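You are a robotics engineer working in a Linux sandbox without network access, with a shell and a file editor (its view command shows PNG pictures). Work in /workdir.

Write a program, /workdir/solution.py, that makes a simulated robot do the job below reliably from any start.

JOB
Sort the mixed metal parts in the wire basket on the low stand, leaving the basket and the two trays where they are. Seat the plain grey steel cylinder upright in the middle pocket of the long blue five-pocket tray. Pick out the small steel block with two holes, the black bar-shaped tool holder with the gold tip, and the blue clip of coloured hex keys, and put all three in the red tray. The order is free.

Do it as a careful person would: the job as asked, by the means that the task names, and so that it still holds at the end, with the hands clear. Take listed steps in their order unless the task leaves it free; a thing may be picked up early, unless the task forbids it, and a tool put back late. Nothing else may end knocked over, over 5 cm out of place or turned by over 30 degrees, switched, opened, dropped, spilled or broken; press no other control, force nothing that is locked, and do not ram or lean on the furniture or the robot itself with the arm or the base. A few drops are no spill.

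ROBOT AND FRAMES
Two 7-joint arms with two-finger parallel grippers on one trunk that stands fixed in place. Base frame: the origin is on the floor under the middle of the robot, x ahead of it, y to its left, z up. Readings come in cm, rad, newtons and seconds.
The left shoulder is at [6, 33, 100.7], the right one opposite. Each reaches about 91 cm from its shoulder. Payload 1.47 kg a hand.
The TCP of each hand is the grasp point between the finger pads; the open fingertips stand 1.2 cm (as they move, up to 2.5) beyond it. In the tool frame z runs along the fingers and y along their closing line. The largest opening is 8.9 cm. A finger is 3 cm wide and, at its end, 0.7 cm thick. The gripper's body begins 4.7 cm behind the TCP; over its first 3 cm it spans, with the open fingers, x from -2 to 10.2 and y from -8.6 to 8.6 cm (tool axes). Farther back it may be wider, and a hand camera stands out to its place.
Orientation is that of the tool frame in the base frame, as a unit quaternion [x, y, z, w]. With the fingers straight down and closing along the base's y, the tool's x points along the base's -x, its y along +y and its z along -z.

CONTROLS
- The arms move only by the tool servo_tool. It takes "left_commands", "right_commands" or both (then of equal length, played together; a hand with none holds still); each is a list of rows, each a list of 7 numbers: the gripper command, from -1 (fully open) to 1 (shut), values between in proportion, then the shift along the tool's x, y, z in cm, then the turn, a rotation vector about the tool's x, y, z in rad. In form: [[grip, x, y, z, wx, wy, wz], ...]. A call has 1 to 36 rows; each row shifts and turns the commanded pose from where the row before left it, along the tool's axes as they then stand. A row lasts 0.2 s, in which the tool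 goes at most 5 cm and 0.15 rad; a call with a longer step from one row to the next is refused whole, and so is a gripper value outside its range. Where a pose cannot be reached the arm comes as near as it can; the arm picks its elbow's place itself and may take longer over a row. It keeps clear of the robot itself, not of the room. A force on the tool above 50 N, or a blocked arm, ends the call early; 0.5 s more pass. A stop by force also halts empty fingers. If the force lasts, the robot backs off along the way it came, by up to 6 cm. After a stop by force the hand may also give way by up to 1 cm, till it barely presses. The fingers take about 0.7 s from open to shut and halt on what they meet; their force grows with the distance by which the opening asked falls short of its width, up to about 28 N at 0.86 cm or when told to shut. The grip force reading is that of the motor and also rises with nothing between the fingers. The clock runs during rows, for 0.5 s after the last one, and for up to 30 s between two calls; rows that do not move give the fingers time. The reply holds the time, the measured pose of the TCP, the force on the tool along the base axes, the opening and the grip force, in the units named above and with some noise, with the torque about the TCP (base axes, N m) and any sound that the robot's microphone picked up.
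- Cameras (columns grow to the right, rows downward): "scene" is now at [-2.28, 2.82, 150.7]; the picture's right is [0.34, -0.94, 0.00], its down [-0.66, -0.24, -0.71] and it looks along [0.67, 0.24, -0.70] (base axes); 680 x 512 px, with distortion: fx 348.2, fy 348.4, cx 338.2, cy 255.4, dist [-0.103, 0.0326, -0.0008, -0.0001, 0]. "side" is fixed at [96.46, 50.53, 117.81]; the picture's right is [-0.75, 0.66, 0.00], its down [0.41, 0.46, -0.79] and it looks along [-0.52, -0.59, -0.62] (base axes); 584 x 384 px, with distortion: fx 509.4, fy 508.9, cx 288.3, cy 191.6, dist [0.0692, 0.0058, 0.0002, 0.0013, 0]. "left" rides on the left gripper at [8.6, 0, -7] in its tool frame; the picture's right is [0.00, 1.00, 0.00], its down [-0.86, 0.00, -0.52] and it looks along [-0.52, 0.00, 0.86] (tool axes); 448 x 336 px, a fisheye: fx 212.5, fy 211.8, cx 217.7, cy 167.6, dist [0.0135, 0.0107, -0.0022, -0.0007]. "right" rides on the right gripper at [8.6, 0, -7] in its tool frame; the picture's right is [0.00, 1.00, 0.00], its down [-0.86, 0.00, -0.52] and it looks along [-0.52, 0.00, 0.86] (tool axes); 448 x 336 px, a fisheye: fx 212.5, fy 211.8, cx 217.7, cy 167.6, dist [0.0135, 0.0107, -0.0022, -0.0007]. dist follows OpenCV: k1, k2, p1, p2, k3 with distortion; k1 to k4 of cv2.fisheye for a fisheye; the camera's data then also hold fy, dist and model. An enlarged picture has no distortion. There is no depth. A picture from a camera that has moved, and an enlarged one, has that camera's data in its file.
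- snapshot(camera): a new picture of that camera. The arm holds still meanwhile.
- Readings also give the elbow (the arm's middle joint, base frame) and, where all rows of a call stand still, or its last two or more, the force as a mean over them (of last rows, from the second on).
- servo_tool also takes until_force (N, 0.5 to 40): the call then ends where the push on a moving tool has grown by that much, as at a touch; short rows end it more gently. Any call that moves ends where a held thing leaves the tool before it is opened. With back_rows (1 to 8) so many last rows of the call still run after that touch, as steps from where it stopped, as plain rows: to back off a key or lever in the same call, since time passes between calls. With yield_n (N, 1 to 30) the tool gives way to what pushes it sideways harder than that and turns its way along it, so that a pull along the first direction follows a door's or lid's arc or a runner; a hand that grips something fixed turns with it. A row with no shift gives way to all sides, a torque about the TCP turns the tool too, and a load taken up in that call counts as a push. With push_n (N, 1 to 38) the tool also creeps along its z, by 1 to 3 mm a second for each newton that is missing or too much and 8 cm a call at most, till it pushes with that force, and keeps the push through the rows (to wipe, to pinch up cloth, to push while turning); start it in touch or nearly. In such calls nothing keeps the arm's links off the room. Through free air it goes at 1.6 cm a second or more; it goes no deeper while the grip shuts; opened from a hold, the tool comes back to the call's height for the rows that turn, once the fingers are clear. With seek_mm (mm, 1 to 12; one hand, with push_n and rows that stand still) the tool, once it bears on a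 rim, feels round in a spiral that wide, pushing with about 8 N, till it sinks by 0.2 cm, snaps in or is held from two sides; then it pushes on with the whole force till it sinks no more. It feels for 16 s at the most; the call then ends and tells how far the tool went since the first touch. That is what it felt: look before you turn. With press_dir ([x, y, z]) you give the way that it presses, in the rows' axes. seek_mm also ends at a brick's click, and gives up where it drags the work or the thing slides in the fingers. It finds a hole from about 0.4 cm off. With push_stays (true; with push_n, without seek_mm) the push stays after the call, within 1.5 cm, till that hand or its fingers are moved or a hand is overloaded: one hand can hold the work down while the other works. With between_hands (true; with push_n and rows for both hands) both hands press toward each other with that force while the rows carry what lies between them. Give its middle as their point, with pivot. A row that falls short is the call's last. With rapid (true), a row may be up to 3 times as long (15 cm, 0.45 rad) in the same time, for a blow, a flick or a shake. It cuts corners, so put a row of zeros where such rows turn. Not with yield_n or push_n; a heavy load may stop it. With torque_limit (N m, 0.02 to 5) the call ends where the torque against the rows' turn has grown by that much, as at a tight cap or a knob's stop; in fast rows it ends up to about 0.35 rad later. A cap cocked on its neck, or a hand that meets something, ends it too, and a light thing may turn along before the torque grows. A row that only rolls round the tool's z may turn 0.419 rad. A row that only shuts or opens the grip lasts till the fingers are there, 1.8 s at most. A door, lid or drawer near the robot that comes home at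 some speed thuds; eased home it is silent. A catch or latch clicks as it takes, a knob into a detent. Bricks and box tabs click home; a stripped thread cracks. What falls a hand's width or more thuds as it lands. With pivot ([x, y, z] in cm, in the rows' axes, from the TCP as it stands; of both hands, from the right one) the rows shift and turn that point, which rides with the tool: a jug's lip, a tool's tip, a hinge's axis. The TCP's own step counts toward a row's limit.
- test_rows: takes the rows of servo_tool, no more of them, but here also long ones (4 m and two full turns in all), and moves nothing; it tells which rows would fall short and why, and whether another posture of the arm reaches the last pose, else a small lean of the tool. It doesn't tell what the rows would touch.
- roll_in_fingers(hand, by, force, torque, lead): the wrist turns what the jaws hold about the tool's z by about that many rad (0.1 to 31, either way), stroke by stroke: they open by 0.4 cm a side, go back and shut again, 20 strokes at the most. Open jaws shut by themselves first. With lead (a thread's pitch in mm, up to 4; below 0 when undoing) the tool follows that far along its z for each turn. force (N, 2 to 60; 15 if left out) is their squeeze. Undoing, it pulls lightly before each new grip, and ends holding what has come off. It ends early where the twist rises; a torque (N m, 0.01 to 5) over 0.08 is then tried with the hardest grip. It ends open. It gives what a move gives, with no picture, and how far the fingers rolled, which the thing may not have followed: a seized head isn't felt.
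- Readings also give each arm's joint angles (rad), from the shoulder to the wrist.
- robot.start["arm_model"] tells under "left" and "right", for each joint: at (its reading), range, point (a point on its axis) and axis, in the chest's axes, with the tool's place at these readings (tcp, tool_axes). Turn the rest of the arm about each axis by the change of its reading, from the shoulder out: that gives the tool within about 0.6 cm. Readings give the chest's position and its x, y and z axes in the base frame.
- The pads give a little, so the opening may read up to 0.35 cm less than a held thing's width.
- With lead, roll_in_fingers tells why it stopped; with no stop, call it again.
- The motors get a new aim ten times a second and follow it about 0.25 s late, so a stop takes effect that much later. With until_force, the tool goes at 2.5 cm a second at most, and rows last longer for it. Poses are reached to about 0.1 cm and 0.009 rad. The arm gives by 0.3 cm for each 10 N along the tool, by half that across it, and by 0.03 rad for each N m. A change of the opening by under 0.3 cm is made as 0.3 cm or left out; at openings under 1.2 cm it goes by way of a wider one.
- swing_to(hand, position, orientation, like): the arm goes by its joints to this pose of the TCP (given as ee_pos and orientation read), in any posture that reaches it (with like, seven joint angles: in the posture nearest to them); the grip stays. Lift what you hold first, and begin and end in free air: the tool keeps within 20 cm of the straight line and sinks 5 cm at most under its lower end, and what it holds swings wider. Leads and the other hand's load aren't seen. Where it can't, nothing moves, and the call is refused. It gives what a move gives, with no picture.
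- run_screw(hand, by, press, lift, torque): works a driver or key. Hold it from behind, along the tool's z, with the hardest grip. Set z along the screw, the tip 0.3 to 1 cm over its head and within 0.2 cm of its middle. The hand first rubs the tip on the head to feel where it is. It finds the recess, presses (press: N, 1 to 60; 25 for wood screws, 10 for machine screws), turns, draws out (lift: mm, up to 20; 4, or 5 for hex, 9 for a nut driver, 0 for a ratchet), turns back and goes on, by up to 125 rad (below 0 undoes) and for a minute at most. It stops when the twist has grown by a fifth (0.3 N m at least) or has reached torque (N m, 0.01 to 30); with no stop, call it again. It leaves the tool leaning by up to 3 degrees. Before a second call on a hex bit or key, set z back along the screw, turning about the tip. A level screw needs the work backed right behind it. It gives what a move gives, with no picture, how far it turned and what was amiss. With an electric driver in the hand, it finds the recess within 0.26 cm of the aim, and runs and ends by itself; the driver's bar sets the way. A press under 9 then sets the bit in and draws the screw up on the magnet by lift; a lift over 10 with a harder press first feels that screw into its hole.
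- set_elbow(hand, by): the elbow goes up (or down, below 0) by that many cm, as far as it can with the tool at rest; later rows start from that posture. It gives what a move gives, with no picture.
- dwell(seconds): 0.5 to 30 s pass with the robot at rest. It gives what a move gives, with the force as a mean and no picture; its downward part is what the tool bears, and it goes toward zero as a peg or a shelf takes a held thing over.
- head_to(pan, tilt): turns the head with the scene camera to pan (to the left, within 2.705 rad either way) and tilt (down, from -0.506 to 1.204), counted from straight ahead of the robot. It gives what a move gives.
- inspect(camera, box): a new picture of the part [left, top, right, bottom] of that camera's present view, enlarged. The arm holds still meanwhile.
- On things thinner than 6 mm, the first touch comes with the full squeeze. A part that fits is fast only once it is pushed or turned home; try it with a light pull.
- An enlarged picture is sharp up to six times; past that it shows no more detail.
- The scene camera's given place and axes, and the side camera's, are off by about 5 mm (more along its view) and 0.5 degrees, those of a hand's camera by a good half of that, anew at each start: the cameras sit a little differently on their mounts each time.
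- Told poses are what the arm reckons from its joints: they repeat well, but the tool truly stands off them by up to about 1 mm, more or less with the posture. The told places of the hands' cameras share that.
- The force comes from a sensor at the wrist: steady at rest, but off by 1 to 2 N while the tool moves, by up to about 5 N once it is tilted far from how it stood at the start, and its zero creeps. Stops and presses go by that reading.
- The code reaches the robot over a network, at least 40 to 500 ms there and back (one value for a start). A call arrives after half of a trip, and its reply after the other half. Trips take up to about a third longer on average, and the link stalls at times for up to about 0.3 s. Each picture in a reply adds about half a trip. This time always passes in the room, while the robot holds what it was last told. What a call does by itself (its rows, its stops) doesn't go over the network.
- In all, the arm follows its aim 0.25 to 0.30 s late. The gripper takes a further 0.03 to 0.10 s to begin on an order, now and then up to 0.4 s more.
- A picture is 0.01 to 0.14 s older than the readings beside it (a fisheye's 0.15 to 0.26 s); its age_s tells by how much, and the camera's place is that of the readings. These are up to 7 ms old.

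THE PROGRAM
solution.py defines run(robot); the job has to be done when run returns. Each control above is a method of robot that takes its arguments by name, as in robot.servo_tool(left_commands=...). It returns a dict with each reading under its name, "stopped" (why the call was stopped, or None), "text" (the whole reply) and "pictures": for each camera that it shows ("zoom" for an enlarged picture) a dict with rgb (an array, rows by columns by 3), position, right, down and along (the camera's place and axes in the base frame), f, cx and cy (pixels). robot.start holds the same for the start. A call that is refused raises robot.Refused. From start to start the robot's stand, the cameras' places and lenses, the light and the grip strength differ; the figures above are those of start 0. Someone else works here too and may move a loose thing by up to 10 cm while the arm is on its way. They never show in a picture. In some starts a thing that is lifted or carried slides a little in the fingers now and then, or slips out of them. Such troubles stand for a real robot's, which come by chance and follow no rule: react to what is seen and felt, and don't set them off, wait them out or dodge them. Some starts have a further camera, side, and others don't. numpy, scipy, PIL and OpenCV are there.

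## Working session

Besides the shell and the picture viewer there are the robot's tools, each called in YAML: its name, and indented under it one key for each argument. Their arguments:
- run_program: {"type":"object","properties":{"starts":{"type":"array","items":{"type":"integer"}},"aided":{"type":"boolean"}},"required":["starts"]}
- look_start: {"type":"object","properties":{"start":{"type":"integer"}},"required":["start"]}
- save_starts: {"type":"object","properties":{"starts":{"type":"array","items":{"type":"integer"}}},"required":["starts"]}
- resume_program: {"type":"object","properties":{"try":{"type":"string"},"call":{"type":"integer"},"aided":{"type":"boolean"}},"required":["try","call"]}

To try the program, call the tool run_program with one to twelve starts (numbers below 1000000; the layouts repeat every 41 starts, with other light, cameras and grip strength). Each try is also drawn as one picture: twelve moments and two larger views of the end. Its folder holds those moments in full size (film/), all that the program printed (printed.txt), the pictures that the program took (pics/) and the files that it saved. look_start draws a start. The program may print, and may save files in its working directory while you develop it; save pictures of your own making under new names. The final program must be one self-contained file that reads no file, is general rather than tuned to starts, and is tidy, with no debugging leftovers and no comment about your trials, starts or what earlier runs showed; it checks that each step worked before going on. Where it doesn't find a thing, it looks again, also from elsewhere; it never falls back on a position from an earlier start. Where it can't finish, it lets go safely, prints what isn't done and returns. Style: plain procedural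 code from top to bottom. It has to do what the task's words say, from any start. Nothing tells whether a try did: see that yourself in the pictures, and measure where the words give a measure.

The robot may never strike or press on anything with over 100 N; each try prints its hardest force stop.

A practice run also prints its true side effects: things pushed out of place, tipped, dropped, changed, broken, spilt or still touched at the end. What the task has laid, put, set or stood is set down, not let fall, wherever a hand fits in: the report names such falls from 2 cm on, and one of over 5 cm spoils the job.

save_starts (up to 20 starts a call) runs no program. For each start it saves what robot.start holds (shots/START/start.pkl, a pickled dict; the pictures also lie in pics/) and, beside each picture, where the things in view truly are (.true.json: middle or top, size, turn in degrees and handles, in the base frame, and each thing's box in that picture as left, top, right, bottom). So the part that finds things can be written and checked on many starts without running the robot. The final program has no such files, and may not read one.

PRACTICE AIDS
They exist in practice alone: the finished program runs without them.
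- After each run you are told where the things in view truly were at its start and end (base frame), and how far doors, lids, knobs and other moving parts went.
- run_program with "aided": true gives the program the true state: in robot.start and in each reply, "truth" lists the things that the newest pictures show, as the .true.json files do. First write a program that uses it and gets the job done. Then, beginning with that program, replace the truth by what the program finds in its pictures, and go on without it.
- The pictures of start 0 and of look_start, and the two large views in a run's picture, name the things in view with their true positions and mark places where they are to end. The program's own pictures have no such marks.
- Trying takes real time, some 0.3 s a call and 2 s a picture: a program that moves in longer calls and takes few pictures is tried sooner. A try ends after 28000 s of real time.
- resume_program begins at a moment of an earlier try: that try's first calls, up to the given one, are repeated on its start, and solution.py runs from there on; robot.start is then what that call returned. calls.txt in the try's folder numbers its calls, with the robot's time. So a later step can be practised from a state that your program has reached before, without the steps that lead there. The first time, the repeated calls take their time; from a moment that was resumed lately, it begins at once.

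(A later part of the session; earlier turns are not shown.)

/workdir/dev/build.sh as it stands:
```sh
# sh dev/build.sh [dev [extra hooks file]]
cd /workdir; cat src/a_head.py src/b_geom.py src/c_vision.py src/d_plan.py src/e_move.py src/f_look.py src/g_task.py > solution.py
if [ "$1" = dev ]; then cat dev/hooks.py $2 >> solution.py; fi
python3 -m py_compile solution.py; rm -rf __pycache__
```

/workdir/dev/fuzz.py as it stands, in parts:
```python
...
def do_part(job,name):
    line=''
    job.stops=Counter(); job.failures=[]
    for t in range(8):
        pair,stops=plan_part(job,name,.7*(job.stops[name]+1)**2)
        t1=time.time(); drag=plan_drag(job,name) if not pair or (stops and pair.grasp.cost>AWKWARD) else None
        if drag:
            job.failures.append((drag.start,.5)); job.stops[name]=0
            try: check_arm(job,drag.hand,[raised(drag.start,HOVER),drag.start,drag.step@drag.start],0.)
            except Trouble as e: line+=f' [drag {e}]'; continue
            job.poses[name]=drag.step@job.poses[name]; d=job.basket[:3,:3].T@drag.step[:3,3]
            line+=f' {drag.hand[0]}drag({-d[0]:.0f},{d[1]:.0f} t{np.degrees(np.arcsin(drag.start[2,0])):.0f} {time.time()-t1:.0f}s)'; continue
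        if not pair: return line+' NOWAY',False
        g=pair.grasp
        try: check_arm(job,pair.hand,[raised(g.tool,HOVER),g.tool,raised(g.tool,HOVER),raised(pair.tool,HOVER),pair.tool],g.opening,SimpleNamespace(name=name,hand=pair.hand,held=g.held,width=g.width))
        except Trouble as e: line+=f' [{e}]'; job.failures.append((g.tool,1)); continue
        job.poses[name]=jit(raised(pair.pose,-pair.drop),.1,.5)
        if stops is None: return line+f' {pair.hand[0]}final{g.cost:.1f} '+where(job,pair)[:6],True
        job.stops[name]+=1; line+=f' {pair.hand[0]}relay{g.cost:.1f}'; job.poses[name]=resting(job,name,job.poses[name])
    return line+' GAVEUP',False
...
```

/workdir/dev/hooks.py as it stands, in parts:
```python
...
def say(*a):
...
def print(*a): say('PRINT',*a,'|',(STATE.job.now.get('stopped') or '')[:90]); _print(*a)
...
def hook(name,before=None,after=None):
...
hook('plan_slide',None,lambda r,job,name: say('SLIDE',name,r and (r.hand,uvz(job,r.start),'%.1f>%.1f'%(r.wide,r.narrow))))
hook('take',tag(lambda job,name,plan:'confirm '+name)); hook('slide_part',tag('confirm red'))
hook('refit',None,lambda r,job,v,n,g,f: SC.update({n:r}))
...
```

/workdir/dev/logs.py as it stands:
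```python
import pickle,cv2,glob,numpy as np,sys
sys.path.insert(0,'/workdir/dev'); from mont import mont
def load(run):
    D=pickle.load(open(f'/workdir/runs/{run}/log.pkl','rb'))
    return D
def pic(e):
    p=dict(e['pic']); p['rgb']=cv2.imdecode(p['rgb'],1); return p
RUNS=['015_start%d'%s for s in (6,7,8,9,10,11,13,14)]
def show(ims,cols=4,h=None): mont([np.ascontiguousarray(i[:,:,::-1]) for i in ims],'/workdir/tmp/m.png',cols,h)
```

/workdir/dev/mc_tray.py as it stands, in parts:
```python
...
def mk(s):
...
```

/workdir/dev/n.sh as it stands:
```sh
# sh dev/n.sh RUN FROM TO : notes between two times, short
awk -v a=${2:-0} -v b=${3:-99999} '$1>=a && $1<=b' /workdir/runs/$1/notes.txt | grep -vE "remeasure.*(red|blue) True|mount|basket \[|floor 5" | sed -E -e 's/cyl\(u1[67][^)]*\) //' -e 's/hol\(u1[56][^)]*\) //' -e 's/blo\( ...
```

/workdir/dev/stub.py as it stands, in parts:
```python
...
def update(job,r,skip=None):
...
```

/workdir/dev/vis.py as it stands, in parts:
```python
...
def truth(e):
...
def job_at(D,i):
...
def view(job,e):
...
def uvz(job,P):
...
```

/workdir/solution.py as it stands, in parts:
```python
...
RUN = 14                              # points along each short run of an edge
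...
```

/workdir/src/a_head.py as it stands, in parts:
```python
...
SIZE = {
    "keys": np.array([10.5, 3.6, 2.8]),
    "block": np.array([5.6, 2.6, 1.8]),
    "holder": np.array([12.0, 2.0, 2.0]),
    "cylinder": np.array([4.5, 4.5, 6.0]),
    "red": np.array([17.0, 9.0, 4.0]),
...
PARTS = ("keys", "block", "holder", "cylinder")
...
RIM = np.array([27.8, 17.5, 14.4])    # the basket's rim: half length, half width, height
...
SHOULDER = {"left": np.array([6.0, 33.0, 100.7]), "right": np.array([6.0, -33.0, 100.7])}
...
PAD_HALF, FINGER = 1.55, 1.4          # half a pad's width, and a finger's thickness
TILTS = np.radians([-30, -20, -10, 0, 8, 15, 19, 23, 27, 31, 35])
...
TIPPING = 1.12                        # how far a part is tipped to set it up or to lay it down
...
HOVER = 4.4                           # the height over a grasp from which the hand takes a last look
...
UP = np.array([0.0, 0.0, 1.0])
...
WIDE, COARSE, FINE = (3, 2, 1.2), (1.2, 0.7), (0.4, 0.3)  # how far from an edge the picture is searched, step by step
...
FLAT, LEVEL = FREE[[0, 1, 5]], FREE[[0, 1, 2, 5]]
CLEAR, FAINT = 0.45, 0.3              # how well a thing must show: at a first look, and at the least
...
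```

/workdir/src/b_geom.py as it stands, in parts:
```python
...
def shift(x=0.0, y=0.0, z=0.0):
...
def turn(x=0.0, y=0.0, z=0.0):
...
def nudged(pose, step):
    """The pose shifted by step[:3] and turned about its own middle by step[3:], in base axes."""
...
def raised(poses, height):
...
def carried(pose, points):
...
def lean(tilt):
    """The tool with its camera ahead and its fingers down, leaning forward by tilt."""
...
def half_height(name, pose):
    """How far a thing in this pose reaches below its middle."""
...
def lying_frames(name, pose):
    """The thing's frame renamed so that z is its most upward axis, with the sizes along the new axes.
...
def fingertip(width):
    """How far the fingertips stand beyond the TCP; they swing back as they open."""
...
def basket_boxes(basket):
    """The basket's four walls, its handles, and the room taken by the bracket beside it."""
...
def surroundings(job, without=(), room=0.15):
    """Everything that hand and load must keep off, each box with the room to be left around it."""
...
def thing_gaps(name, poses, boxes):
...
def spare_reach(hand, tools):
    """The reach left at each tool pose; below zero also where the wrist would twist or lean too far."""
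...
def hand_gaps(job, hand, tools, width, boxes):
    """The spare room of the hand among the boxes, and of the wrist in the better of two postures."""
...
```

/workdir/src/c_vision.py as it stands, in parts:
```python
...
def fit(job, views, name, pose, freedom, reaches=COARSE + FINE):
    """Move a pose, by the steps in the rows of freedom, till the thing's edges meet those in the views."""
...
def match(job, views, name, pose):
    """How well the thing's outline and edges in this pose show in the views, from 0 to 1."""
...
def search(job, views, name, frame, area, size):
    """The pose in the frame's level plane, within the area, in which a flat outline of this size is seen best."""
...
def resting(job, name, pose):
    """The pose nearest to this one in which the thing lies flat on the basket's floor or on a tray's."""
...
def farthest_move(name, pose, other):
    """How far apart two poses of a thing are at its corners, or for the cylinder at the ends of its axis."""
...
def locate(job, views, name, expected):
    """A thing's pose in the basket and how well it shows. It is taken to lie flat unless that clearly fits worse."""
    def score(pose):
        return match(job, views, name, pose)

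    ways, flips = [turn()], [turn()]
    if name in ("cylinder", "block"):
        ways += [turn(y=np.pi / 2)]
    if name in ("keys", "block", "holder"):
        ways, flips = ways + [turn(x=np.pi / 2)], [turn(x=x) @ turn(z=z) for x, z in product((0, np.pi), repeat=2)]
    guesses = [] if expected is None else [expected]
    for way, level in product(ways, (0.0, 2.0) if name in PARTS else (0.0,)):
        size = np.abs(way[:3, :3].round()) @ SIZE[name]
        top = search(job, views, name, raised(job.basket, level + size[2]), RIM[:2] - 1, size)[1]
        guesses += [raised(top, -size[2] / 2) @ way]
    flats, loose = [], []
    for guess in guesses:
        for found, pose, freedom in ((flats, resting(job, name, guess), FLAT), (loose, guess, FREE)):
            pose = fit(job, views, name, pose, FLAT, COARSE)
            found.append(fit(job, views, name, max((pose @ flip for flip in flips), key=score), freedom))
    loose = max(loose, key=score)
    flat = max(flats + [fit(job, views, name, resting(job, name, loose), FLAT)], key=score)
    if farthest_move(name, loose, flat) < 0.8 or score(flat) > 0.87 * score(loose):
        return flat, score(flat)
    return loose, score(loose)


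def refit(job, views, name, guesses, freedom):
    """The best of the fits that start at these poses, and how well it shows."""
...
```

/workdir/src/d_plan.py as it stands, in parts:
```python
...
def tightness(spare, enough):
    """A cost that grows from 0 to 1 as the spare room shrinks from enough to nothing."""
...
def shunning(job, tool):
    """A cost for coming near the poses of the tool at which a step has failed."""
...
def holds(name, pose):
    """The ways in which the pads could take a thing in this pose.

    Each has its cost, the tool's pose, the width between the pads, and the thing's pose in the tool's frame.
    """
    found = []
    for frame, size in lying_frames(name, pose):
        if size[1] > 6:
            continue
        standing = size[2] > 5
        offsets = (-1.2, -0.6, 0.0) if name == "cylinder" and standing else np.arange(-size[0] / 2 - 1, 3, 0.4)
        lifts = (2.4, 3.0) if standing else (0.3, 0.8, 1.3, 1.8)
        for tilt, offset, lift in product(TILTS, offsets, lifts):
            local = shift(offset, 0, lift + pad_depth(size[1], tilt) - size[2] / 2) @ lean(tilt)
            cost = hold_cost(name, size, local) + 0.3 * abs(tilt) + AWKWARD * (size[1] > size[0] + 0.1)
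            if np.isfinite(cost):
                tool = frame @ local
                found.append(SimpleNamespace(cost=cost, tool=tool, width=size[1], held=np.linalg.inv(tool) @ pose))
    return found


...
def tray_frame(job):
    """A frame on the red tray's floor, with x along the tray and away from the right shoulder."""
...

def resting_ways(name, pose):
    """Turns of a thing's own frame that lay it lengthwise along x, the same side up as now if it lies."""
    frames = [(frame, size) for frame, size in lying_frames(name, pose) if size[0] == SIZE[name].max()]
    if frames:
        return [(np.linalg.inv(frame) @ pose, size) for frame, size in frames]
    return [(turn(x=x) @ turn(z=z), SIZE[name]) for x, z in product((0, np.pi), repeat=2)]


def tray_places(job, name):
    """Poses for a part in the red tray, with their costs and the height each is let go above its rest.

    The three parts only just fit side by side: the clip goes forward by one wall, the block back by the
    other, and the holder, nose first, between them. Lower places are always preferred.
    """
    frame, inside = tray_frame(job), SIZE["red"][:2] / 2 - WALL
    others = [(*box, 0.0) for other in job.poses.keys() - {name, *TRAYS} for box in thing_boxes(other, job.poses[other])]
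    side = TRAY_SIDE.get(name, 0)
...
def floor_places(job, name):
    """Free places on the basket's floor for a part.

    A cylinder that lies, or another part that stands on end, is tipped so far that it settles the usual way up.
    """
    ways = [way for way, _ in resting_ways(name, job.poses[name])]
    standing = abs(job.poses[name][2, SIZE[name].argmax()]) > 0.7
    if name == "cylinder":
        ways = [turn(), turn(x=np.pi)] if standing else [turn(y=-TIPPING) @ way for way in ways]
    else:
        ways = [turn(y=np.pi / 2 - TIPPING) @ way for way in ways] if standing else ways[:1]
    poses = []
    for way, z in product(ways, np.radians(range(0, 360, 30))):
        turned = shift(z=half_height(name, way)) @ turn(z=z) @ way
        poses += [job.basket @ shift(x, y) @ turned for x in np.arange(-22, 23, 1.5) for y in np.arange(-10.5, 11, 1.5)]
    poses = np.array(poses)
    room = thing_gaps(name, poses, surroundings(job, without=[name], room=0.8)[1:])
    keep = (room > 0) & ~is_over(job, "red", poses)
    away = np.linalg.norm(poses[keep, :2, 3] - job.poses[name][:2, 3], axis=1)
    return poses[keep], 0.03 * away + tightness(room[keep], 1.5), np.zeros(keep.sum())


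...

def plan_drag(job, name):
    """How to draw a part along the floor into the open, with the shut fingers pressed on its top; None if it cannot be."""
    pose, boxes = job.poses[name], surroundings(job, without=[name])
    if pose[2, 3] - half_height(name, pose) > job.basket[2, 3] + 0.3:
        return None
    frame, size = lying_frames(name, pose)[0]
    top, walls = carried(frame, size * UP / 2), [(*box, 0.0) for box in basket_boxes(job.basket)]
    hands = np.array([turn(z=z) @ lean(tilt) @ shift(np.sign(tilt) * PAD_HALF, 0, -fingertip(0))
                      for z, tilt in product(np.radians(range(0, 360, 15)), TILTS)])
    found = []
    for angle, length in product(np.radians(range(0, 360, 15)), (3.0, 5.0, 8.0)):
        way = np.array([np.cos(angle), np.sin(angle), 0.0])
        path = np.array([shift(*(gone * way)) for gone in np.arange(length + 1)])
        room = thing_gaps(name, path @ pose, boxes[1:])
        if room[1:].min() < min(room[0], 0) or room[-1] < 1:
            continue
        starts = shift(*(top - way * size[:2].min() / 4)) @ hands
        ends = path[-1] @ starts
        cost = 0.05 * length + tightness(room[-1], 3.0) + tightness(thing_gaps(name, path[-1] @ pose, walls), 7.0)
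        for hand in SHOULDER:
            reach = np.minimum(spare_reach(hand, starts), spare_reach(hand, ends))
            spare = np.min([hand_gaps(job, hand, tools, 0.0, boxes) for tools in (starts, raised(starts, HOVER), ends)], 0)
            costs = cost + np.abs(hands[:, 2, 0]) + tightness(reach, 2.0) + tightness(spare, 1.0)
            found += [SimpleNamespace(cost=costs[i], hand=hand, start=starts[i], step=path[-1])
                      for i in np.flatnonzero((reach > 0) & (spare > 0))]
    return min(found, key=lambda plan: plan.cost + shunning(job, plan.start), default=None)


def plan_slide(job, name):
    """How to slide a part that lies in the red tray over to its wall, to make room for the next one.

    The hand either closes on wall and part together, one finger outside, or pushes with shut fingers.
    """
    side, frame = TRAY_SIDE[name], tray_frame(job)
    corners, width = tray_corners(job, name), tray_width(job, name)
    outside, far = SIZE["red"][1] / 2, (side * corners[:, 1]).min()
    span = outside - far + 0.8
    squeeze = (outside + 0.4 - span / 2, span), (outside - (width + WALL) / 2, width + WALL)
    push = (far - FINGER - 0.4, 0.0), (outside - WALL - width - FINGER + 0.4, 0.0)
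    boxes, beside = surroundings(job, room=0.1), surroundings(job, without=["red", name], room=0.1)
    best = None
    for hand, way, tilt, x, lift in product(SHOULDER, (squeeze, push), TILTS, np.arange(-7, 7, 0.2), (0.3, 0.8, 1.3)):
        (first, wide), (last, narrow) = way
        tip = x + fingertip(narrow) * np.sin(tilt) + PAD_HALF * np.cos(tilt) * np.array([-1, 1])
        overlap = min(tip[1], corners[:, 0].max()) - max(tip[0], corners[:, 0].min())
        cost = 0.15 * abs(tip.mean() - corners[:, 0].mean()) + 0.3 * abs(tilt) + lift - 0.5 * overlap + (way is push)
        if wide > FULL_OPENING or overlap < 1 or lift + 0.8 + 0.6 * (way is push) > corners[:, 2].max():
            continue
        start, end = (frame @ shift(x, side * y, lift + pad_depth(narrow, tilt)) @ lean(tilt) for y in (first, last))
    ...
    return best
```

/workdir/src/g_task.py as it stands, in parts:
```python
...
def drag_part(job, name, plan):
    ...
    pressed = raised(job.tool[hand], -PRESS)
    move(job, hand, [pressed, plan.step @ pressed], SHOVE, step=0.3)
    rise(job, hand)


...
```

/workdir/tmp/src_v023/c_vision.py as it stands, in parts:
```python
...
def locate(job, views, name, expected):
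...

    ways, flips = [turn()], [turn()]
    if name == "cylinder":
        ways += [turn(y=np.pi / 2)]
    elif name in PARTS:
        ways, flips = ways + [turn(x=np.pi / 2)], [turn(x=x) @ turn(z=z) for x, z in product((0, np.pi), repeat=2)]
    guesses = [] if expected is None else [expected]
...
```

View /workdir/tmp/m.png

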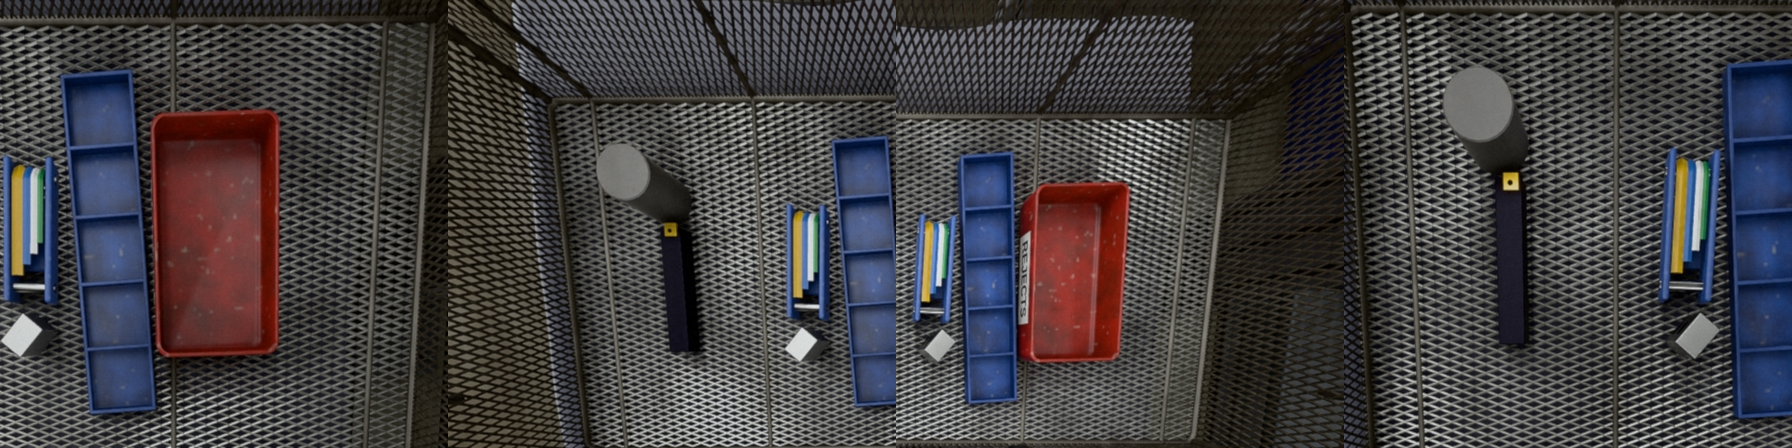

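```bash
cd /workdir && export OMP_NUM_THREADS=1 && cat > tmp/t_st.py <<'EOF'
exec(open('/workdir/dev/t_loc.py').read().split("if __name__")[0])
D=load('023_start43'); ims=[]
for k in (66,70,74,78,90):
    job=job_at(D,k); E=D['log'][k-3:k+1]; V=[view(job,e) for e in E]; T={}
    for e in E: T.update(truth(e)[0])
    job.poses={n:T[n] for n in T if n!='block'}
    way=turn(y=np.pi/2); size=np.abs(way[:3,:3].round())@SIZE['block']
    sc,top=search(job,V,'block',raised(job.basket,size[2]),RIM[:2]-1,size); G=raised(top,-size[2]/2)@way
    best=max((fit(job,V,'block',shift(*T['block'][:3,3])@turn(z=z)@way,FLAT) for z in np.arange(0,6.3,.3)),key=lambda P:match(job,V,'block',P))
    F=fit(job,V,'block',fit(job,V,'block',G,FLAT,COARSE),FLAT)
    az=lambda P: np.degrees(np.arctan2(P[1,1],P[0,1]))%180
    print(k,'search %.2f'%sc,G[:3,3]-T['block'][:3,3],'az %.0f'%az(G),'fit',F[:3,3]-T['block'][:3,3],'az %.0f %.2f'%(az(F),match(job,V,'block',F)),'best',best[:3,3]-T['block'][:3,3],'az %.0f %.2f'%(az(best),match(job,V,'block',best)))
EOF
python3 tmp/t_st.py
```

```text
66 search 0.07 [-0.35 31.77  0.06] az 131 fit [-1.23 31.83  0.06] az 122 0.18 best [0.05 0.06 0.  ] az 4 0.56
70 search 0.10 [ 12.99 -25.56   0.06] az 79 fit [ 12.07 -25.82   0.06] az 76 0.14 best [-0.05  0.03  0.  ] az 11 0.56
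74 search 0.14 [-10.25  -2.98   0.06] az 139 fit [-9.99 -2.79  0.06] az 134 0.08 best [0.08 0.04 0.  ] az 4 0.54
78 search 0.07 [-0.27  0.16  0.06] az 45 fit [-0.06  0.21  0.06] az 63 0.48 best [0.05 0.06 0.  ] az 4 0.56
90 search 0.08 [-0.35 31.77  0.06] az 79 fit [-0.89 31.25  0.06] az 90 0.24 best [-0.03  0.06  0.  ] az 7 0.60
```

```bash
cd /workdir && export OMP_NUM_THREADS=1 && cat > tmp/t_st.py <<'EOF'
exec(open('/workdir/dev/t_loc.py').read().split("if __name__")[0])
D=load('023_start43'); ims=[]
for k in (66,70,74,78,90,103):
    job=job_at(D,k); E=D['log'][k-3:k+1]; V=[view(job,e) for e in E]; T={}
    for e in E: T.update(truth(e)[0])
    job.poses={n:T[n] for n in T if n!='block'}
    way=turn(y=np.pi/2); size=np.abs(way[:3,:3].round())@SIZE['block']; out=''
    az=lambda P: np.degrees(np.arctan2(P[1,1],P[0,1]))%180
    for lv in (1.8,2.8,3.8):
        sc,top=search(job,V,'block',raised(job.basket,lv),RIM[:2]-1,size); G=raised(top,2.8-lv)@way
        F=max((fit(job,V,'block',fit(job,V,'block',nudged(G,np.r_[0,0,0,0,0,a]),FLAT,COARSE),FLAT) for a in (0,.8,1.6,2.4)),key=lambda P:match(job,V,'block',P))
        out+=f' | {sc:.2f} {(G-T["block"])[:2,3]} az{az(G):.0f} > az{az(F):.0f} {match(job,V,"block",F):.2f}'
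    print(k,out)
EOF
python3 tmp/t_st.py
```

```text
66  | 0.08 [2.5  2.91] az45 > az129 0.30 | 0.07 [2.5  2.91] az148 > az135 0.29 | 0.11 [-0.56 31.56] az62 > az156 0.20
70  | 0.07 [2.71 3.12] az45 > az134 0.26 | 0.06 [-22.93   9.8 ] az139 > az56 0.22 | 0.11 [-22.29   9.16] az131 > az173 0.20
74  | 0.06 [ -1.8 -11.5] az139 > az4 0.08 | 0.07 [-0.35 31.77] az139 > az21 0.26 | 0.09 [-9.83 -3.41] az131 > az85 0.10
78  | 0.08 [2.5  2.91] az148 > az132 0.27 | 0.08 [-0.35 31.77] az139 > az97 0.21 | 0.12 [-0.56 31.56] az62 > az157 0.22
90  | 0.09 [-3.64  6.11] az156 > az159 0.07 | 0.10 [-3.01  5.47] az148 > az144 0.07 | 0.10 [-0.35 31.34] az79 > az98 0.26
103  | 0.06 [2.5  2.91] az148 > az67 0.22 | 0.08 [-0.78 31.77] az114 > az15 0.29 | 0.09 [-0.35 31.34] az79 > az118 0.26
```

```bash
cd /workdir && export OMP_NUM_THREADS=1 && python3 - <<'EOF'
p='src/c_vision.py'; s=open(p).read()
s=s.replace('''    if name in ("cylinder", "block"):
        ways += [turn(y=np.pi / 2)]
    if name in ("keys", "block", "holder"):
''','''    if name == "cylinder":
        ways += [turn(y=np.pi / 2)]
    elif name in PARTS:
''')
s=s.replace('''    if farthest_move(name, loose, flat) < 0.8 or''','''    if name == "block" and score(flat) < CLEAR:
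        on_end = [resting(job, name, shift(*carried(flat, [x, 0, 0])) @ turn(z=z) @ turn(y=np.pi / 2))
                  for x, z in product((-1.5, 0.0, 1.5), np.arange(0, 2 * np.pi, 0.7))]
        pose, better = refit(job, views, name, on_end, FLAT)
        if better > max(CLEAR, score(loose)):
            return pose, better
    if farthest_move(name, loose, flat) < 0.8 or''')
open(p,'w').write(s)
EOF
(python3 dev/t_loc.py 023_start43:66,78,90,103,116,136 > tmp/a.txt 2>&1 & python3 tmp/t_blk.py 022_start{31,32,38} > tmp/b.txt 2>&1; wait); cut -c1-200 tmp/a.txt tmp/b.txt; grep -n " 55[0-9]\.[0-9] s\| 56[0-9]\.[0-9] s" runs/023_start43/calls.txt
```

```text
023_start43 66  | blu 0.80 | red 0.76 | cyl 0.67 | key 0.74 | hol 0.80 | blo 0.56 14s
023_start43 78  | blu 0.80 | red 0.76 | cyl 0.68 | key 0.73 | hol 0.80 | blo 0.56 14s
023_start43 90  | blu 0.79 | red 0.77 | cyl 0.60 | key 0.70 | hol 0.82 | blo 0.60 14s
023_start43 103  | blu 0.77 | red 0.76 | cyl 0.61 | key 0.70 | hol 0.79 | blo 0.58 14s
023_start43 116  | blu 0.75 | red 0.79 | cyl 0.59 | key 0.43 | hol 0.64 **[-0.48  0.71 -1.65] a-5 t14/16 | blo 0.32 **[ 0.9   0.72 -1.84] a-80 t0/90 11s
023_start43 136  | blu 0.79 | red 0.78 | cyl 0.69 | key 0.73 | hol 0.62 | blo 0.54 16s
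022_start31  0.53 0.45 0.45 0.46 0.46 0.46 0.47 0.71 0.58 0.59 0.59
022_start32  0.67 0.66 0.67 0.67 0.67 0.66 0.65 0.53 0.75 0.61 0.62 0.61 0.62 0.61 0.40**101[ 2.26  5.74 -0.11] 0.33**107[1.97 5.82 0.35] 0.38**115[ 2.27  5.84 -0.07]
022_start38  0.59 0.59 0.58 0.57 0.59 0.60 0.58 0.77 0.65 0.63 0.65 0.65 0.48**88[2.5  5.59 0.27] 0.59
235:235 550.0 s servo_tool
236:236 551.6 s servo_tool
237:237 553.5 s dwell
238:238 555.5 s servo_tool
239:239 558.2 s servo_tool
240:240 560.5 s swing_to
241:241 565.6 s servo_tool
242:242 567.9 s servo_tool
243:243 568.2 s inspect
244:244 568.7 s inspect
```

```bash
cd /workdir
python3 dev/resume.py 023_start43 62 && python3 -m py_compile solution.py
```

```text
(no output)
```

resume_program:
  try: "023_start43"
  call: 237
  aided: true

```text
start 43: the program crashed; ended at 1086 s after 192 calls; force stops 0; side effects: none; picture: runs/025_start43/film.png
truly, at the start (base frame, cm): steel blank middle [67.7, 20.7, 56.8], turned 135.0 degrees; blue tray third pocket top [75.0, 2.7, 54.2], turned -135.0 degrees; spare chuck jaw middle [63.4, 2.3, 54.7], turned 135.0 degrees; reject tray middle [82.0, -4.2, 55.8], turned -135.0 degrees; turning tool holder middle [62.1, 13.7, 55.0], turned 135.0 degrees; hex key set middle [73.3, 12.3, 55.2], turned 135.0 degrees; stand mat middle [71.8, 9.9, 52.7], its own corners [[109.8, 5.3, 53.1], [69.7, 44.7, 48.4], [36.8, 11.5, 47.6], [76.1, -27.8, 53.1]], 96% lying open; bright parts basket middle [74.0, 3.1, 64.1], turned 135.0 degrees; pocket tray middle [75.0, 2.7, 54.6], turned -135.0 degrees
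truly, at the end (base frame, cm): steel blank middle [68.2, 21.5, 56.8], turned 135.0 degrees; blue tray third pocket top [76.8, 1.9, 54.2], turned -132.0 degrees; spare chuck jaw middle [70.0, 6.8, 56.6], turned 0.0 degrees; reject tray middle [82.5, -3.4, 55.8], turned -136.0 degrees; turning tool holder middle [62.6, 14.5, 55.0], turned 135.0 degrees; hex key set middle [83.1, -0.3, 55.6], turned -142.0 degrees; bright parts basket middle [74.5, 3.8, 64.1], turned 135.0 degrees; pocket tray middle [76.8, 1.9, 54.6], turned -132.0 degrees; stand mat middle [71.8, 9.9, 52.8], its own corners [[109.8, 5.3, 53.1], [69.6, 44.7, 48.4], [36.8, 11.5, 47.6], [76.1, -27.8, 53.1]], 96% lying open
Traceback (most recent call last):
  File "solution.py", line 1563, in run
    try: _run(Watch(robot))
         ~~~~^^^^^^^^^^^^^^
  File "solution.py", line 1580, in _run
    STATE.job=job; go(job)
                   ~~^^^^^
  File "solution.py", line 1571, in go
    sort_parts(job); print('missing',[n for n in PARTS if not is_placed(job,n)])
    ~~~~~~~~~~^^^^^
  File "solution.py", line 1464, in sort_parts
    step[0](job, step[1])
    ~~~~~~~^^^^^^^^^^^^^^
  File "solution.py", line 1363, in move_part
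    plan, stops = plan_part(job, name, 0.7 * (job.stops[name] + 1) ** 2)
                  ~~~~~~~~~^^^^^^^^^^^^^^^^^^^^^^^^^^^^^^^^^^^^^^^^^^^^^
  File "solution.py", line 1532, in g
    if after: after(r,*a,**k)
              ~~~~~^^^^^^^^^^
  File "solution.py", line 1553, in <lambda>
    hook('plan_part',lambda *a: setattr(STATE,'t0',time.process_time()),lambda r,job,name,tol: say(f"PLAN {name} {r[0].hand} {'final' if r[1] is None else 'relay'} cost {r[0].cost:.2f} pick",uvz(job,r[0].grasp.tool),'place',uvz(job,r[0].tool),'drop',r[0].drop,'%.0fs'%(time.process_time()-STATE.t0)))
                                                                                                                  ^^^^^^^^^
AttributeError: 'NoneType' object has no attribute 'hand'
```

```bash
cd /workdir && sh dev/n.sh 025_start43 | head -80
```

```text
 565.4 survey #3 views 4 | blo 0.54 **[0.03 0.06 0.06] a1 t0/90
 565.4 blu(u-3.1 v0.2 az48) red(u-10.9 v0.5 az46) key(u2.9 v1.4 z1.4 az-137 t0) blo(u2.8 v-6.5 z2.8 az96 t-90)
 565.4 PLAN keys right relay cost 0.91 pick (u3.1 v-2.9 z3.7 az43 t23) place (u4.0 v-1.3 z3.7 az45 t23) drop 0.0 4s
 594.4 remeasure #4 keys True 0.64 **[-1.41 -1.33 0.06] a-1 t0/0
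 601.8 load #5 keys shift 0.01 swing 0 e0.12
 608.9 load #6 keys shift 0.11 swing 0 e0.08
 608.9 aim cost 0.12 of inf (u4.0 v-1.4 z3.7 az45 t23) drop 0.0
 617.7 lower 0.04
 632.2 survey #10 views 4 | blo 0.49 **[0.01 0.07 0.06] a49 t0/90
 632.2 blu(u-3.1 v0.2 az48) red(u-10.9 v0.5 az46) key(u4.0 v3.0 z1.4 az-135 t0) blo(u2.8 v-6.5 z2.8 az-36 t-90)
 632.2 PLAN keys right final cost 2.62 pick (u4.0 v-2.1 z3.7 az45 t35) place (u-10.6 v-2.6 z4.1 az42 t35) drop 0.0 3s
 657.6 remeasure #11 keys True 0.63 **[1.12 1.03 0.06] a-0 t0/0
 665.1 load #12 keys shift 0.09 swing 0 e0.02
 676.1 load #14 keys shift 0.03 swing 0 e0.03
 676.1 aim cost 0.89 of 4.01 (u-10.4 v-2.2 z4.1 az42 t35) drop 0.0
 684.1 lower 0.62
 686.2 load #16 keys shift 0.03 swing 0 e0.02
 686.2 aim cost 0.92 of 4.01 (u-10.4 v-2.2 z4.1 az42 t35) drop 0.0
 694.0 lower 0.66
 696.1 load #18 keys shift 0.03 swing 0 e0.08
 696.1 aim cost 0.92 of 4.01 (u-10.4 v-2.2 z4.1 az42 t35) drop 0.0
 702.6 lower 1.20
 704.5 load #20 keys shift 0.03 swing 0 **[0.11 0.04 0.67] a-0 t0/7
 704.5 aim cost 0.86 of 4.01 (u-10.4 v-2.3 z4.1 az42 t35) drop 0.0
 710.6 lower 1.23
 724.6 survey #24 views 4 | blo 0.49 **[0.04 0.09 0.06] a54 t0/90
 724.6 blu(u-3.1 v0.2 az49) red(u-10.9 v0.5 az46) key[2.4 0.3 1.4]0 blo(u2.8 v-6.4 z2.8 az-31 t-90)
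 724.6 SLIDE keys ('right', '(u-9.7 v-2.5 z4.6 az46 t35)', '7.2>3.9')
 746.4 remeasure #25 keys True 0.71 **[1.37 1.25 0.06] a1 t0/0
 769.3 survey #29 views 4 | blo 0.51 **[-0.01 0.03 0.06] a53 t0/90
 769.3 blu(u-3.0 v0.2 az48) red(u-10.7 v0.5 az45) key[2.7 1.3 1.4]0 blo(u2.9 v-6.4 z2.8 az-32 t-90)
 769.3 SLIDE keys ('right', '(u-9.3 v-2.3 z4.6 az45 t35)', '6.8>3.9')
 791.5 remeasure #30 keys True 0.63 **[1.51 0.97 0.06] a-0 t0/0
 819.6 survey #34 views 4 | blo 0.51 **[0.09 0.04 0.06] a-88 t0/90
 819.6 blu(u-3.0 v0.2 az48) red(u-10.6 v0.5 az45) key[2.7 1.6 1.4]0 blo(u2.9 v-6.4 z2.8 az7 t-90)
 819.6 SLIDE keys ('right', '(u-8.9 v-2.3 z4.6 az45 t35)', '6.3>3.9')
 841.4 remeasure #35 keys True 0.65 **[1.46 1.01 0.06] a-0 t0/0
 863.8 survey #39 views 4 | blo 0.51 **[0.02 0.11 0.06] a61 t0/90
 863.8 blu(u-2.8 v0.2 az48) red(u-10.5 v0.4 az44) key[2.7 1.8 1.4]0 blo(u3.0 v-6.4 z2.8 az-25 t-90)
 863.8 PLAN block left relay cost 2.07 pick (u3.4 v-6.1 z5.4 az94 t-30) place (u4.0 v-3.6 z3.6 az45 t34) drop 0.0 4s
 895.7 remeasure #40 block True 0.56 **[ 0.66 -0.02 2.06] a61 t0/90
 902.1 lower -0.13
 925.0 survey #44 views 4 | blo 0.47 **[0.01 0.09 0.06] a-90 t0/90
 925.0 blu(u-2.8 v0.5 az48) red(u-10.6 v0.8 az44) key[2.7 1.8 1.4]0 blo(u3.8 v-4.4 z2.8 az4 t90)
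 925.0 PLAN block right relay cost 2.04 pick (u3.4 v-4.7 z5.4 az-85 t-30) place (u7.3 v-5.6 z3.6 az-15 t34) drop 0.0 4s
 957.8 remeasure #45 block True 0.65 **[0.18 0.63 2.06] a-72 t0/90
 964.4 lower -0.11
1008.9 survey #53 views 8 | blo 0.54 **[0.01 0.08 0.06] a3 t0/90
1008.9 blu(u-2.8 v0.8 az48) red(u-10.5 v1.1 az44) key[2.7 1.8 1.4]0 blo(u4.7 v-2.4 z2.8 az95 t-90)
1008.9 PLAN block right relay cost 2.80 pick (u3.9 v-3.1 z6.0 az95 t35) place (u7.9 v-6.0 z4.4 az135 t-29) drop 0.0 3s
1054.8 remeasure #54 block True 0.53 **[-0.74 -0.51 2.06] a5 t0/90
1061.2 lower -0.10
1084.7 survey #58 views 4 | blo 0.52 **[0.04 0.03 0.06] a2 t0/90
1084.7 blu(u-2.8 v1.1 az48) red(u-10.5 v1.4 az44) key[2.8 1.7 1.4]0 blo(u5.5 v-0.3 z2.8 az-88 t-90)
1084.7 Traceback (most recent call last):
```

```bash
cd /workdir && export OMP_NUM_THREADS=1 && grep -E "STOP|!!" runs/025_start43/notes.txt | head; awk '$2>=676 && $2<=712' runs/025_start43/calls.txt | tr '\n' ';'; echo; python3 - <<'EOF'
exec(open('/workdir/dev/vis.py').read())
D=load('025_start43')
for i in range(12,21):
    e=D['log'][i]; job=job_at(D,i); T,tl=truth(e)
    print(i,e['tag'],e['now']['time'],uvz(job,job.tool['right']),'reach %.2f'%spare_reach('right',job.tool['right'])[0],e['now']['right_force'],np.array(e['now']['right_joint angles']),'keys',uvz(job,T['keys']),tl['keys'])
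EOF
for r in 022_start32 022_start34 022_start29; do sh dev/n.sh $r 100 330 | grep -E "PLAN keys right|aim|lower|SLIDE|key\[" | cut -c1-120; done
```

```text
283 676.1 s servo_tool;284 676.4 s inspect;285 678.1 s inspect;286 682.5 s servo_tool;287 684.1 s servo_tool;288 686.2 s servo_tool;289 686.5 s inspect;290 688.1 s inspect;291 692.5 s servo_tool;292 694.0 s servo_tool;293 696.1 s servo_tool;294 696.4 s inspect;295 698.1 s inspect;296 702.6 s servo_tool;297 704.5 s servo_tool;298 704.8 s inspect;299 706.5 s inspect;300 710.6 s servo_tool;
12 load keys 665.1 (u3.8 v-2.2 z6.6 az45 t35) reach 5.47 [-0.2, 0.8, -1.9] [ 0.4   1.36  0.23  1.22  0.46 -0.   -0.86] keys (u3.8 v3.0 z4.2 az-135 t0) 0
13 load keys 676.1 (u-10.6 v-2.6 z8.9 az42 t35) reach 1.91 [-0.1, 0.7, -1.8] [ 0.23  1.46  0.21  0.9   0.38  0.26 -0.88] keys (u-10.9 v2.4 z6.5 az-138 t0) 0
14 load keys 676.1 (u-10.6 v-2.6 z8.9 az42 t35) reach 1.91 [-0.1, 0.7, -1.8] [ 0.23  1.46  0.21  0.9   0.38  0.26 -0.88] keys (u-10.9 v2.4 z6.5 az-138 t0) 0
15 load keys 686.2 (u-10.4 v-2.2 z8.8 az42 t35) reach 1.58 [-0.1, 0.8, -1.7] [ 0.24  1.48  0.2   0.87  0.36  0.27 -0.85] keys (u-10.7 v2.8 z6.1 az-138 t0) 4
16 load keys 686.2 (u-10.4 v-2.2 z8.8 az42 t35) reach 1.58 [-0.1, 0.8, -1.7] [ 0.24  1.48  0.2   0.87  0.36  0.27 -0.85] keys (u-10.7 v2.8 z6.1 az-138 t0) 4
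17 load keys 696.1 (u-10.2 v-2.3 z8.9 az42 t35) reach 1.73 [-0.1, 0.7, -1.5] [ 0.24  1.47  0.21  0.89  0.35  0.26 -0.85] keys (u-10.5 v2.7 z6.2 az-138 t0) 4
18 load keys 696.1 (u-10.2 v-2.3 z8.9 az42 t35) reach 1.73 [-0.1, 0.7, -1.5] [ 0.24  1.47  0.21  0.89  0.35  0.26 -0.85] keys (u-10.5 v2.7 z6.2 az-138 t0) 4
19 load keys 704.5 (u-10.6 v-2.1 z8.9 az43 t35) reach 1.50 [-0.2, 0.6, -1.8] [ 0.23  1.49  0.23  0.86  0.34  0.28 -0.86] keys (u-10.7 v2.9 z5.9 az-137 t0) 7
20 load keys 704.5 (u-10.6 v-2.1 z8.9 az43 t35) reach 1.50 [-0.2, 0.6, -1.8] [ 0.23  1.49  0.23  0.86  0.34  0.28 -0.86] keys (u-10.7 v2.9 z5.9 az-137 t0) 7
 105.4 aim cost 0.05 of inf (u7.0 v4.2 z3.5 az45 t8) drop 0.0
 113.3 lower 0.08
 132.6 PLAN keys right final cost 1.07 pick (u7.0 v-0.9 z3.7 az45 t35) place (u-10.6 v-2.4 z4.1 az41 t35) drop 0.0 3s
 174.0 aim cost -0.57 of 2.28 (u-10.6 v-2.5 z4.1 az45 t35) drop 0.0
 181.6 lower 0.00
 193.7 blu(u-1.0 v0.4 az45) red(u-11.0 v0.4 az45) key[2.5 0.4 1.4]0 
 193.7 SLIDE keys ('right', '(u-9.4 v-2.7 z3.6 az45 t35)', '6.7>3.9')
 232.6 blu(u-1.0 v0.4 az45) red(u-10.8 v0.5 az45) key[2.9 1.8 1.4]0 
 232.6 SLIDE keys ('right', '(u-8.9 v-2.3 z4.1 az45 t35)', '5.9>3.9')
 271.3 blu(u-1.0 v0.4 az45) red(u-10.8 v0.5 az44) key[2.8 2.4 1.4]0 
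 308.9 aim cost 0.11 of inf (u7.0 v-4.4 z3.3 az45 t0) drop 0.0
 316.3 lower 0.02
 118.8 aim cost 0.04 of inf (u7.0 v4.1 z3.5 az44 t8) drop 0.0
 146.2 PLAN keys right final cost 1.16 pick (u7.0 v-0.9 z3.7 az44 t35) place (u-10.5 v-2.5 z4.1 az41 t35) drop 0.0 3s
 188.9 aim cost -0.69 of 2.37 (u-10.2 v-2.6 z4.2 az45 t35) drop 0.0
 197.6 lower -0.10
 210.8 blu(u-0.9 v0.3 az44) red(u-10.9 v0.4 az45) key[2.5 0.4 1.4]0 
 210.8 SLIDE keys ('right', '(u-9.3 v-2.7 z4.1 az45 t35)', '6.7>3.9')
 253.6 blu(u-0.9 v0.3 az44) red(u-10.9 v0.4 az45) key[2.8 2.4 1.4]0 
 294.6 aim cost 0.11 of inf (u7.0 v-4.7 z3.3 az44 t-0) drop 0.0
 302.4 lower 0.37
 323.7 blu(u-0.9 v0.3 az44) red(u-10.9 v0.4 az45) key[2.8 2.4 1.4]0 blo(u6.9 v-4.4 z0.9 az45 t-0)
 108.6 aim cost 0.04 of inf (u7.0 v4.1 z3.5 az45 t8) drop 0.0
 117.1 lower 0.07
 137.1 PLAN keys right final cost 1.48 pick (u7.1 v-1.2 z3.7 az46 t35) place (u-10.4 v-2.9 z4.1 az41 t35) drop 0.0 3s
 176.9 aim cost -0.75 of 2.16 (u-10.4 v-3.1 z4.1 az41 t35) drop 0.0
 184.4 lower 0.02
 196.6 blu(u-0.9 v0.3 az45) red(u-10.8 v0.4 az45) key[ 2.5 -0. 1.4]0 
 196.6 SLIDE keys ('right', '(u-9.6 v-2.7 z4.6 az45 t35)', '7.5>3.9')
 237.9 blu(u-0.8 v0.3 az45) red(u-10.6 v0.4 az45) key[2.8 1.1 1.4]0 
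 237.9 SLIDE keys ('right', '(u-9.3 v-2.7 z4.1 az45 t35)', '7.2>3.9')
 278.0 blu(u-0.8 v0.3 az45) red(u-10.4 v0.4 az45) key[2.8 1.3 1.4]-0 
 278.0 SLIDE keys ('right', '(u-8.9 v-2.4 z4.6 az45 t35)', '6.8>3.9')
 316.1 blu(u-0.7 v0.3 az45) red(u-10.2 v0.5 az45) key[2.8 1.4 1.4]0 
```

```bash
cd /workdir && export OMP_NUM_THREADS=1 && python3 - <<'EOF'
p='src/d_plan.py'; s=open(p).read()
s=s.replace("AWKWARD * (size[1] > size[0] + 0.1)","AWKWARD * (size[1] > 5)")
old=s[s.index('def resting_ways('):s.index('def tray_places(')]
new='''def resting_ways(name, pose):
    """Turns of a thing's own frame that lay it lengthwise along x, the same side up as now unless it stands on end."""
    ways = [(np.linalg.inv(frame) @ pose, size) for frame, size in lying_frames(name, pose)]
    lying = [(way, size) for way, size in ways if size[0] == size.max()]
    return lying or [(turn(y=np.pi / 2) @ way, size[::-1]) for way, size in ways]


'''
s=s.replace(old,new)
s=s.replace("turn(y=np.pi / 2 - TIPPING) @ way","turn(y=TIPPING - np.pi / 2) @ way")
old=s[s.index('def plan_drag('):s.index('def plan_slide(')]
new='''def plan_drag(job, name):
    """How to draw a part along the floor into the open, with the shut fingers pressed on its top; None if that is no use."""
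    pose, boxes = job.poses[name], surroundings(job, without=[name])
    if pose[2, 3] - half_height(name, pose) > job.basket[2, 3] + 0.3:
        return None
    frame, size = lying_frames(name, pose)[0]
    top, walls = carried(frame, size * UP / 2), [(*box, 0.0) for box in basket_boxes(job.basket)]
    hands = np.array([turn(z=z) @ lean(tilt) @ shift(np.sign(tilt) * PAD_HALF, 0, -fingertip(0))
                      for z, tilt in product(np.radians(range(0, 360, 15)), TILTS)])
    found = []
    for angle, length in product(np.radians(range(0, 360, 15)), (3.0, 5.0, 8.0)):
        way = np.array([np.cos(angle), np.sin(angle), 0.0])
        path = np.array([shift(*(gone * way)) for gone in np.arange(length + 1)])
        room = thing_gaps(name, path @ pose, boxes[1:])
        crowding = tightness(room, 3.0) + tightness(thing_gaps(name, path @ pose, walls), 7.0)
        if room[1:].min() < min(room[0], 0) or crowding[-1] > crowding[0] - 0.15:
            continue
        starts = shift(*(top - way * size[:2].min() / 4)) @ hands
        ends = path[-1] @ starts
        for hand in SHOULDER:
            reach = np.minimum(spare_reach(hand, starts), spare_reach(hand, ends))
            spare = np.min([hand_gaps(job, hand, tools, 0.0, boxes) for tools in (starts, raised(starts, HOVER), ends)], 0)
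            costs = 2 * crowding[-1] + 0.05 * length + np.abs(hands[:, 2, 0]) + tightness(reach, 2.0) + tightness(spare, 1.0)
            found += [SimpleNamespace(cost=costs[i], hand=hand, start=starts[i], step=path[-1])
                      for i in np.flatnonzero((reach > 0) & (spare > 0))]
    return min(found, key=lambda plan: plan.cost + shunning(job, plan.start), default=None)


'''
s=s.replace(old,new)
open(p,'w').write(s)
p='src/g_task.py'; s=open(p).read()
s=s.replace("SHOVE, step=0.3)\n    rise","SHOVE, step=0.5)\n    rise")
open(p,'w').write(s)
p='dev/hooks.py'; s=open(p).read()
s=s.replace('''lambda r,job,name,tol: say(f"PLAN''','''lambda r,job,name,tol: say('PLAN',name,None) if not r[0] else say(f"PLAN''')
s=s.replace("hook('take',","hook('drag_part',lambda job,name,plan: (say('DRAG',name,plan.hand,uvz(job,plan.start),(job.basket[:3,:3].T@plan.step[:3,3])*[-1,1,1]),setattr(STATE,'tag','confirm '+name)))\nhook('take',")
open(p,'w').write(s)
EOF
cat > tmp/stand.py <<'EOF'
exec(open('/workdir/dev/fuzz.py').read().split("for seed in range")[0])
for seed in range(seed0,seed0+count):
    rng=np.random.default_rng(seed); s='ABCD'[seed%4]; name='block'; job=mk(s)
    F=tray_frame(job); job.poses['keys']=F@shift(2.6,2.4,1.4)
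    while True:
        P=job.basket@shift(-rng.uniform(2,10),rng.uniform(-10,0),2.8)@turn(z=rng.uniform(0,7))@turn(y=np.pi/2)
        if thing_gaps(name,P[None],surroundings(job,without=[name],room=.0)[1:]).min()>0: break
    job.poses[name]=P; t0=time.time(); head=f'{seed} {s} '+uvz(job,P@turn(y=-np.pi/2))
    line,ok=do_part(job,name)
    print('ok ' if ok else 'BAD',head,line,'%.0fs'%(time.time()-t0),flush=True)
EOF
sed -i 's/^        if not pair: return/        if not pair: return/' dev/fuzz.py
(timeout 550 python3 tmp/stand.py 0 16 > tmp/a.txt 2>&1 & timeout 550 python3 dev/fuzz.py 100 32 > tmp/b.txt 2>&1; wait); cat tmp/a.txt tmp/b.txt | sed -E 's/ z[0-9.]+//g'
```

```text
ok  0 A (u7.1 v-7.3 az-29 t0)  lrelay0.3 rfinal0.2 -0.57  7s
ok  1 B (u6.1 v-0.5 az13 t0)  lrelay0.3 rfinal0.4 -0.53  6s
ok  2 C (u4.1 v-7.0 az-78 t0)  lrelay0.3 rfinal0.9  0.55  5s
ok  3 D (u6.7 v-9.1 az129 t0)  rrelay0.3 [wrist -0.48] rfinal0.7  0.02  8s
ok  4 A (u9.5 v-4.9 az-13 t0)  lrelay0.2 rfinal0.2 -0.73  7s
ok  5 B (u8.4 v-1.9 az162 t0)  rrelay0.3 [wrist -0.79] rfinal0.8  0.31  9s
ok  6 C (u6.3 v-6.6 az103 t0)  rrelay0.4 [wrist -0.45] [wrist -0.39] [wrist -0.45] [wrist -0.38] lrelay0.4 rfinal0.9  0.59  16s
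ok  7 D (u7.0 v-1.0 az-94 t0)  rrelay0.3 rfinal0.7  0.01  6s
ok  8 A (u4.6 v-0.1 az83 t0)  lrelay0.3 rfinal0.2 -0.73  8s
ok  9 B (u9.0 v-7.1 az-163 t0)  rrelay0.3 rfinal0.4 -0.43  7s
ok  10 C (u9.6 v-7.9 az-73 t0)  lrelay0.4 lrelay0.4 rfinal0.9  0.55  9s
ok  11 D (u7.0 v-6.3 az160 t0)  lrelay0.3 rfinal0.4 -0.59  8s
ok  12 A (u4.0 v-0.5 az31 t0)  lrelay0.3 rfinal0.2 -0.68  9s
ok  13 B (u8.9 v-1.4 az-80 t0)  rrelay0.3 rfinal0.9  0.35  6s
ok  14 C (u8.6 v-6.4 az-123 t0)  rrelay0.3 rfinal0.6 -0.04  7s
ok  15 D (u7.5 v-1.8 az93 t0)  rrelay0.3 rfinal0.7  0.01  6s
ok  100 A block (u7.9 v-13.0 az14 t0)  lrelay0.7 rfinal0.5 -0.42  5s
ok  101 B block (u9.6 v-9.9 az72 t0)  lrelay0.4 rfinal0.8 -0.12  4s
ok  102 C block (u14.8 v-12.9 az49 t0)  lrelay0.9 rfinal0.9  0.55  4s
ok  103 D block (u9.5 v-4.6 az70 t0)  rfinal0.7 -0.09  2s
ok  104 A holder (u12.2 v-5.5 az55 t0)  lrelay0.3 rfinal1.2  2.12  16s
ok  105 B holder (u9.2 v-0.6 az45 t0)  rfinal1.7  2.49  5s
ok  106 C holder (u20.1 v0.3 az45 t0)  lrelay0.9 rfinal1.8  2.97  11s
ok  107 D holder (u21.6 v-6.9 az45 t0)  ldrag(-2,2 t-20 0s) lrelay0.3 rfinal1.4  2.28  20s
ok  108 A cylinder (u21.6 v8.7 az-45 t0)  lfinal0.6  0.63  2s
BAD 109 B cylinder (u23.9 v9.9 az-66 t0)  NOWAY 5s
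ok  110 C cylinder (u20.2 v4.6 az-19 t0)  lfinal0.6  0.66  2s
ok  111 D cylinder (u13.0 v10.6 az-66 t0)  lfinal0.6  0.59  2s
BAD 112 A keys (u9.7 v12.4 az-42 t0)  ldrag(-2,-3 t-30 1s) NOWAY 7s
ok  113 B keys (u8.0 v9.2 az-45 t0)  lrelay0.8 rfinal1.0 -0.03  7s
ok  114 C keys (u7.8 v-1.5 az-49 t0)  lrelay0.2 rfinal1.8  1.29  8s
ok  115 D keys (u9.2 v11.8 az-45 t0)  ldrag(-1,-3 t-20 0s) lrelay0.3 rfinal0.5 -0.53  11s
ok  116 A block (u7.8 v-13.1 az48 t0)  lrelay0.6 rfinal0.6 -0.28  5s
ok  117 B block (u8.5 v-1.0 az35 t0)  rfinal0.8 -0.15  2s
ok  118 C block (u15.4 v-11.5 az45 t0)  lrelay0.5 rfinal0.9  0.17  4s
ok  119 D block (u10.4 v-1.1 az53 t0)  rfinal0.6 -0.33  2s
ok  120 A holder (u21.4 v4.3 az45 t0)  ldrag(-2,-8 t-20 1s) rfinal1.2  2.12  15s
ok  121 B holder (u9.3 v-3.2 az51 t0)  lrelay0.3 rfinal1.7  2.49  12s
ok  122 C holder (u20.4 v-1.1 az45 t0)  ldrag(-1,-3 t0 2s) lrelay0.3 rfinal1.8  2.92  19s
ok  123 D holder (u11.3 v0.5 az67 t0)  rfinal1.4  2.34  7s
ok  124 A cylinder (u20.9 v9.1 az-11 t0)  lfinal0.7  0.73  2s
ok  125 B cylinder (u18.2 v11.5 az-45 t0)  lfinal0.6  0.72  2s
ok  126 C cylinder (u13.9 v10.3 az-72 t0)  lfinal0.5  0.62  2s
ok  127 D cylinder (u11.9 v9.1 az-39 t0)  lfinal0.6  0.59  2s
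ok  128 A keys (u8.7 v-1.5 az-57 t0)  lrelay0.2 rfinal0.4 -0.65  9s
ok  129 B keys (u10.6 v13.0 az-45 t0)  ldrag(-2,-2 t35 1s) ldrag(0,-8 t31 0s) lrelay0.2 rfinal0.9 -0.11  13s
BAD 130 C keys (u8.1 v9.8 az-45 t0)  NOWAY 3s
BAD 131 D keys (u8.1 v12.8 az-45 t0)  ldrag(0,-3 t35 1s) NOWAY 6s
```

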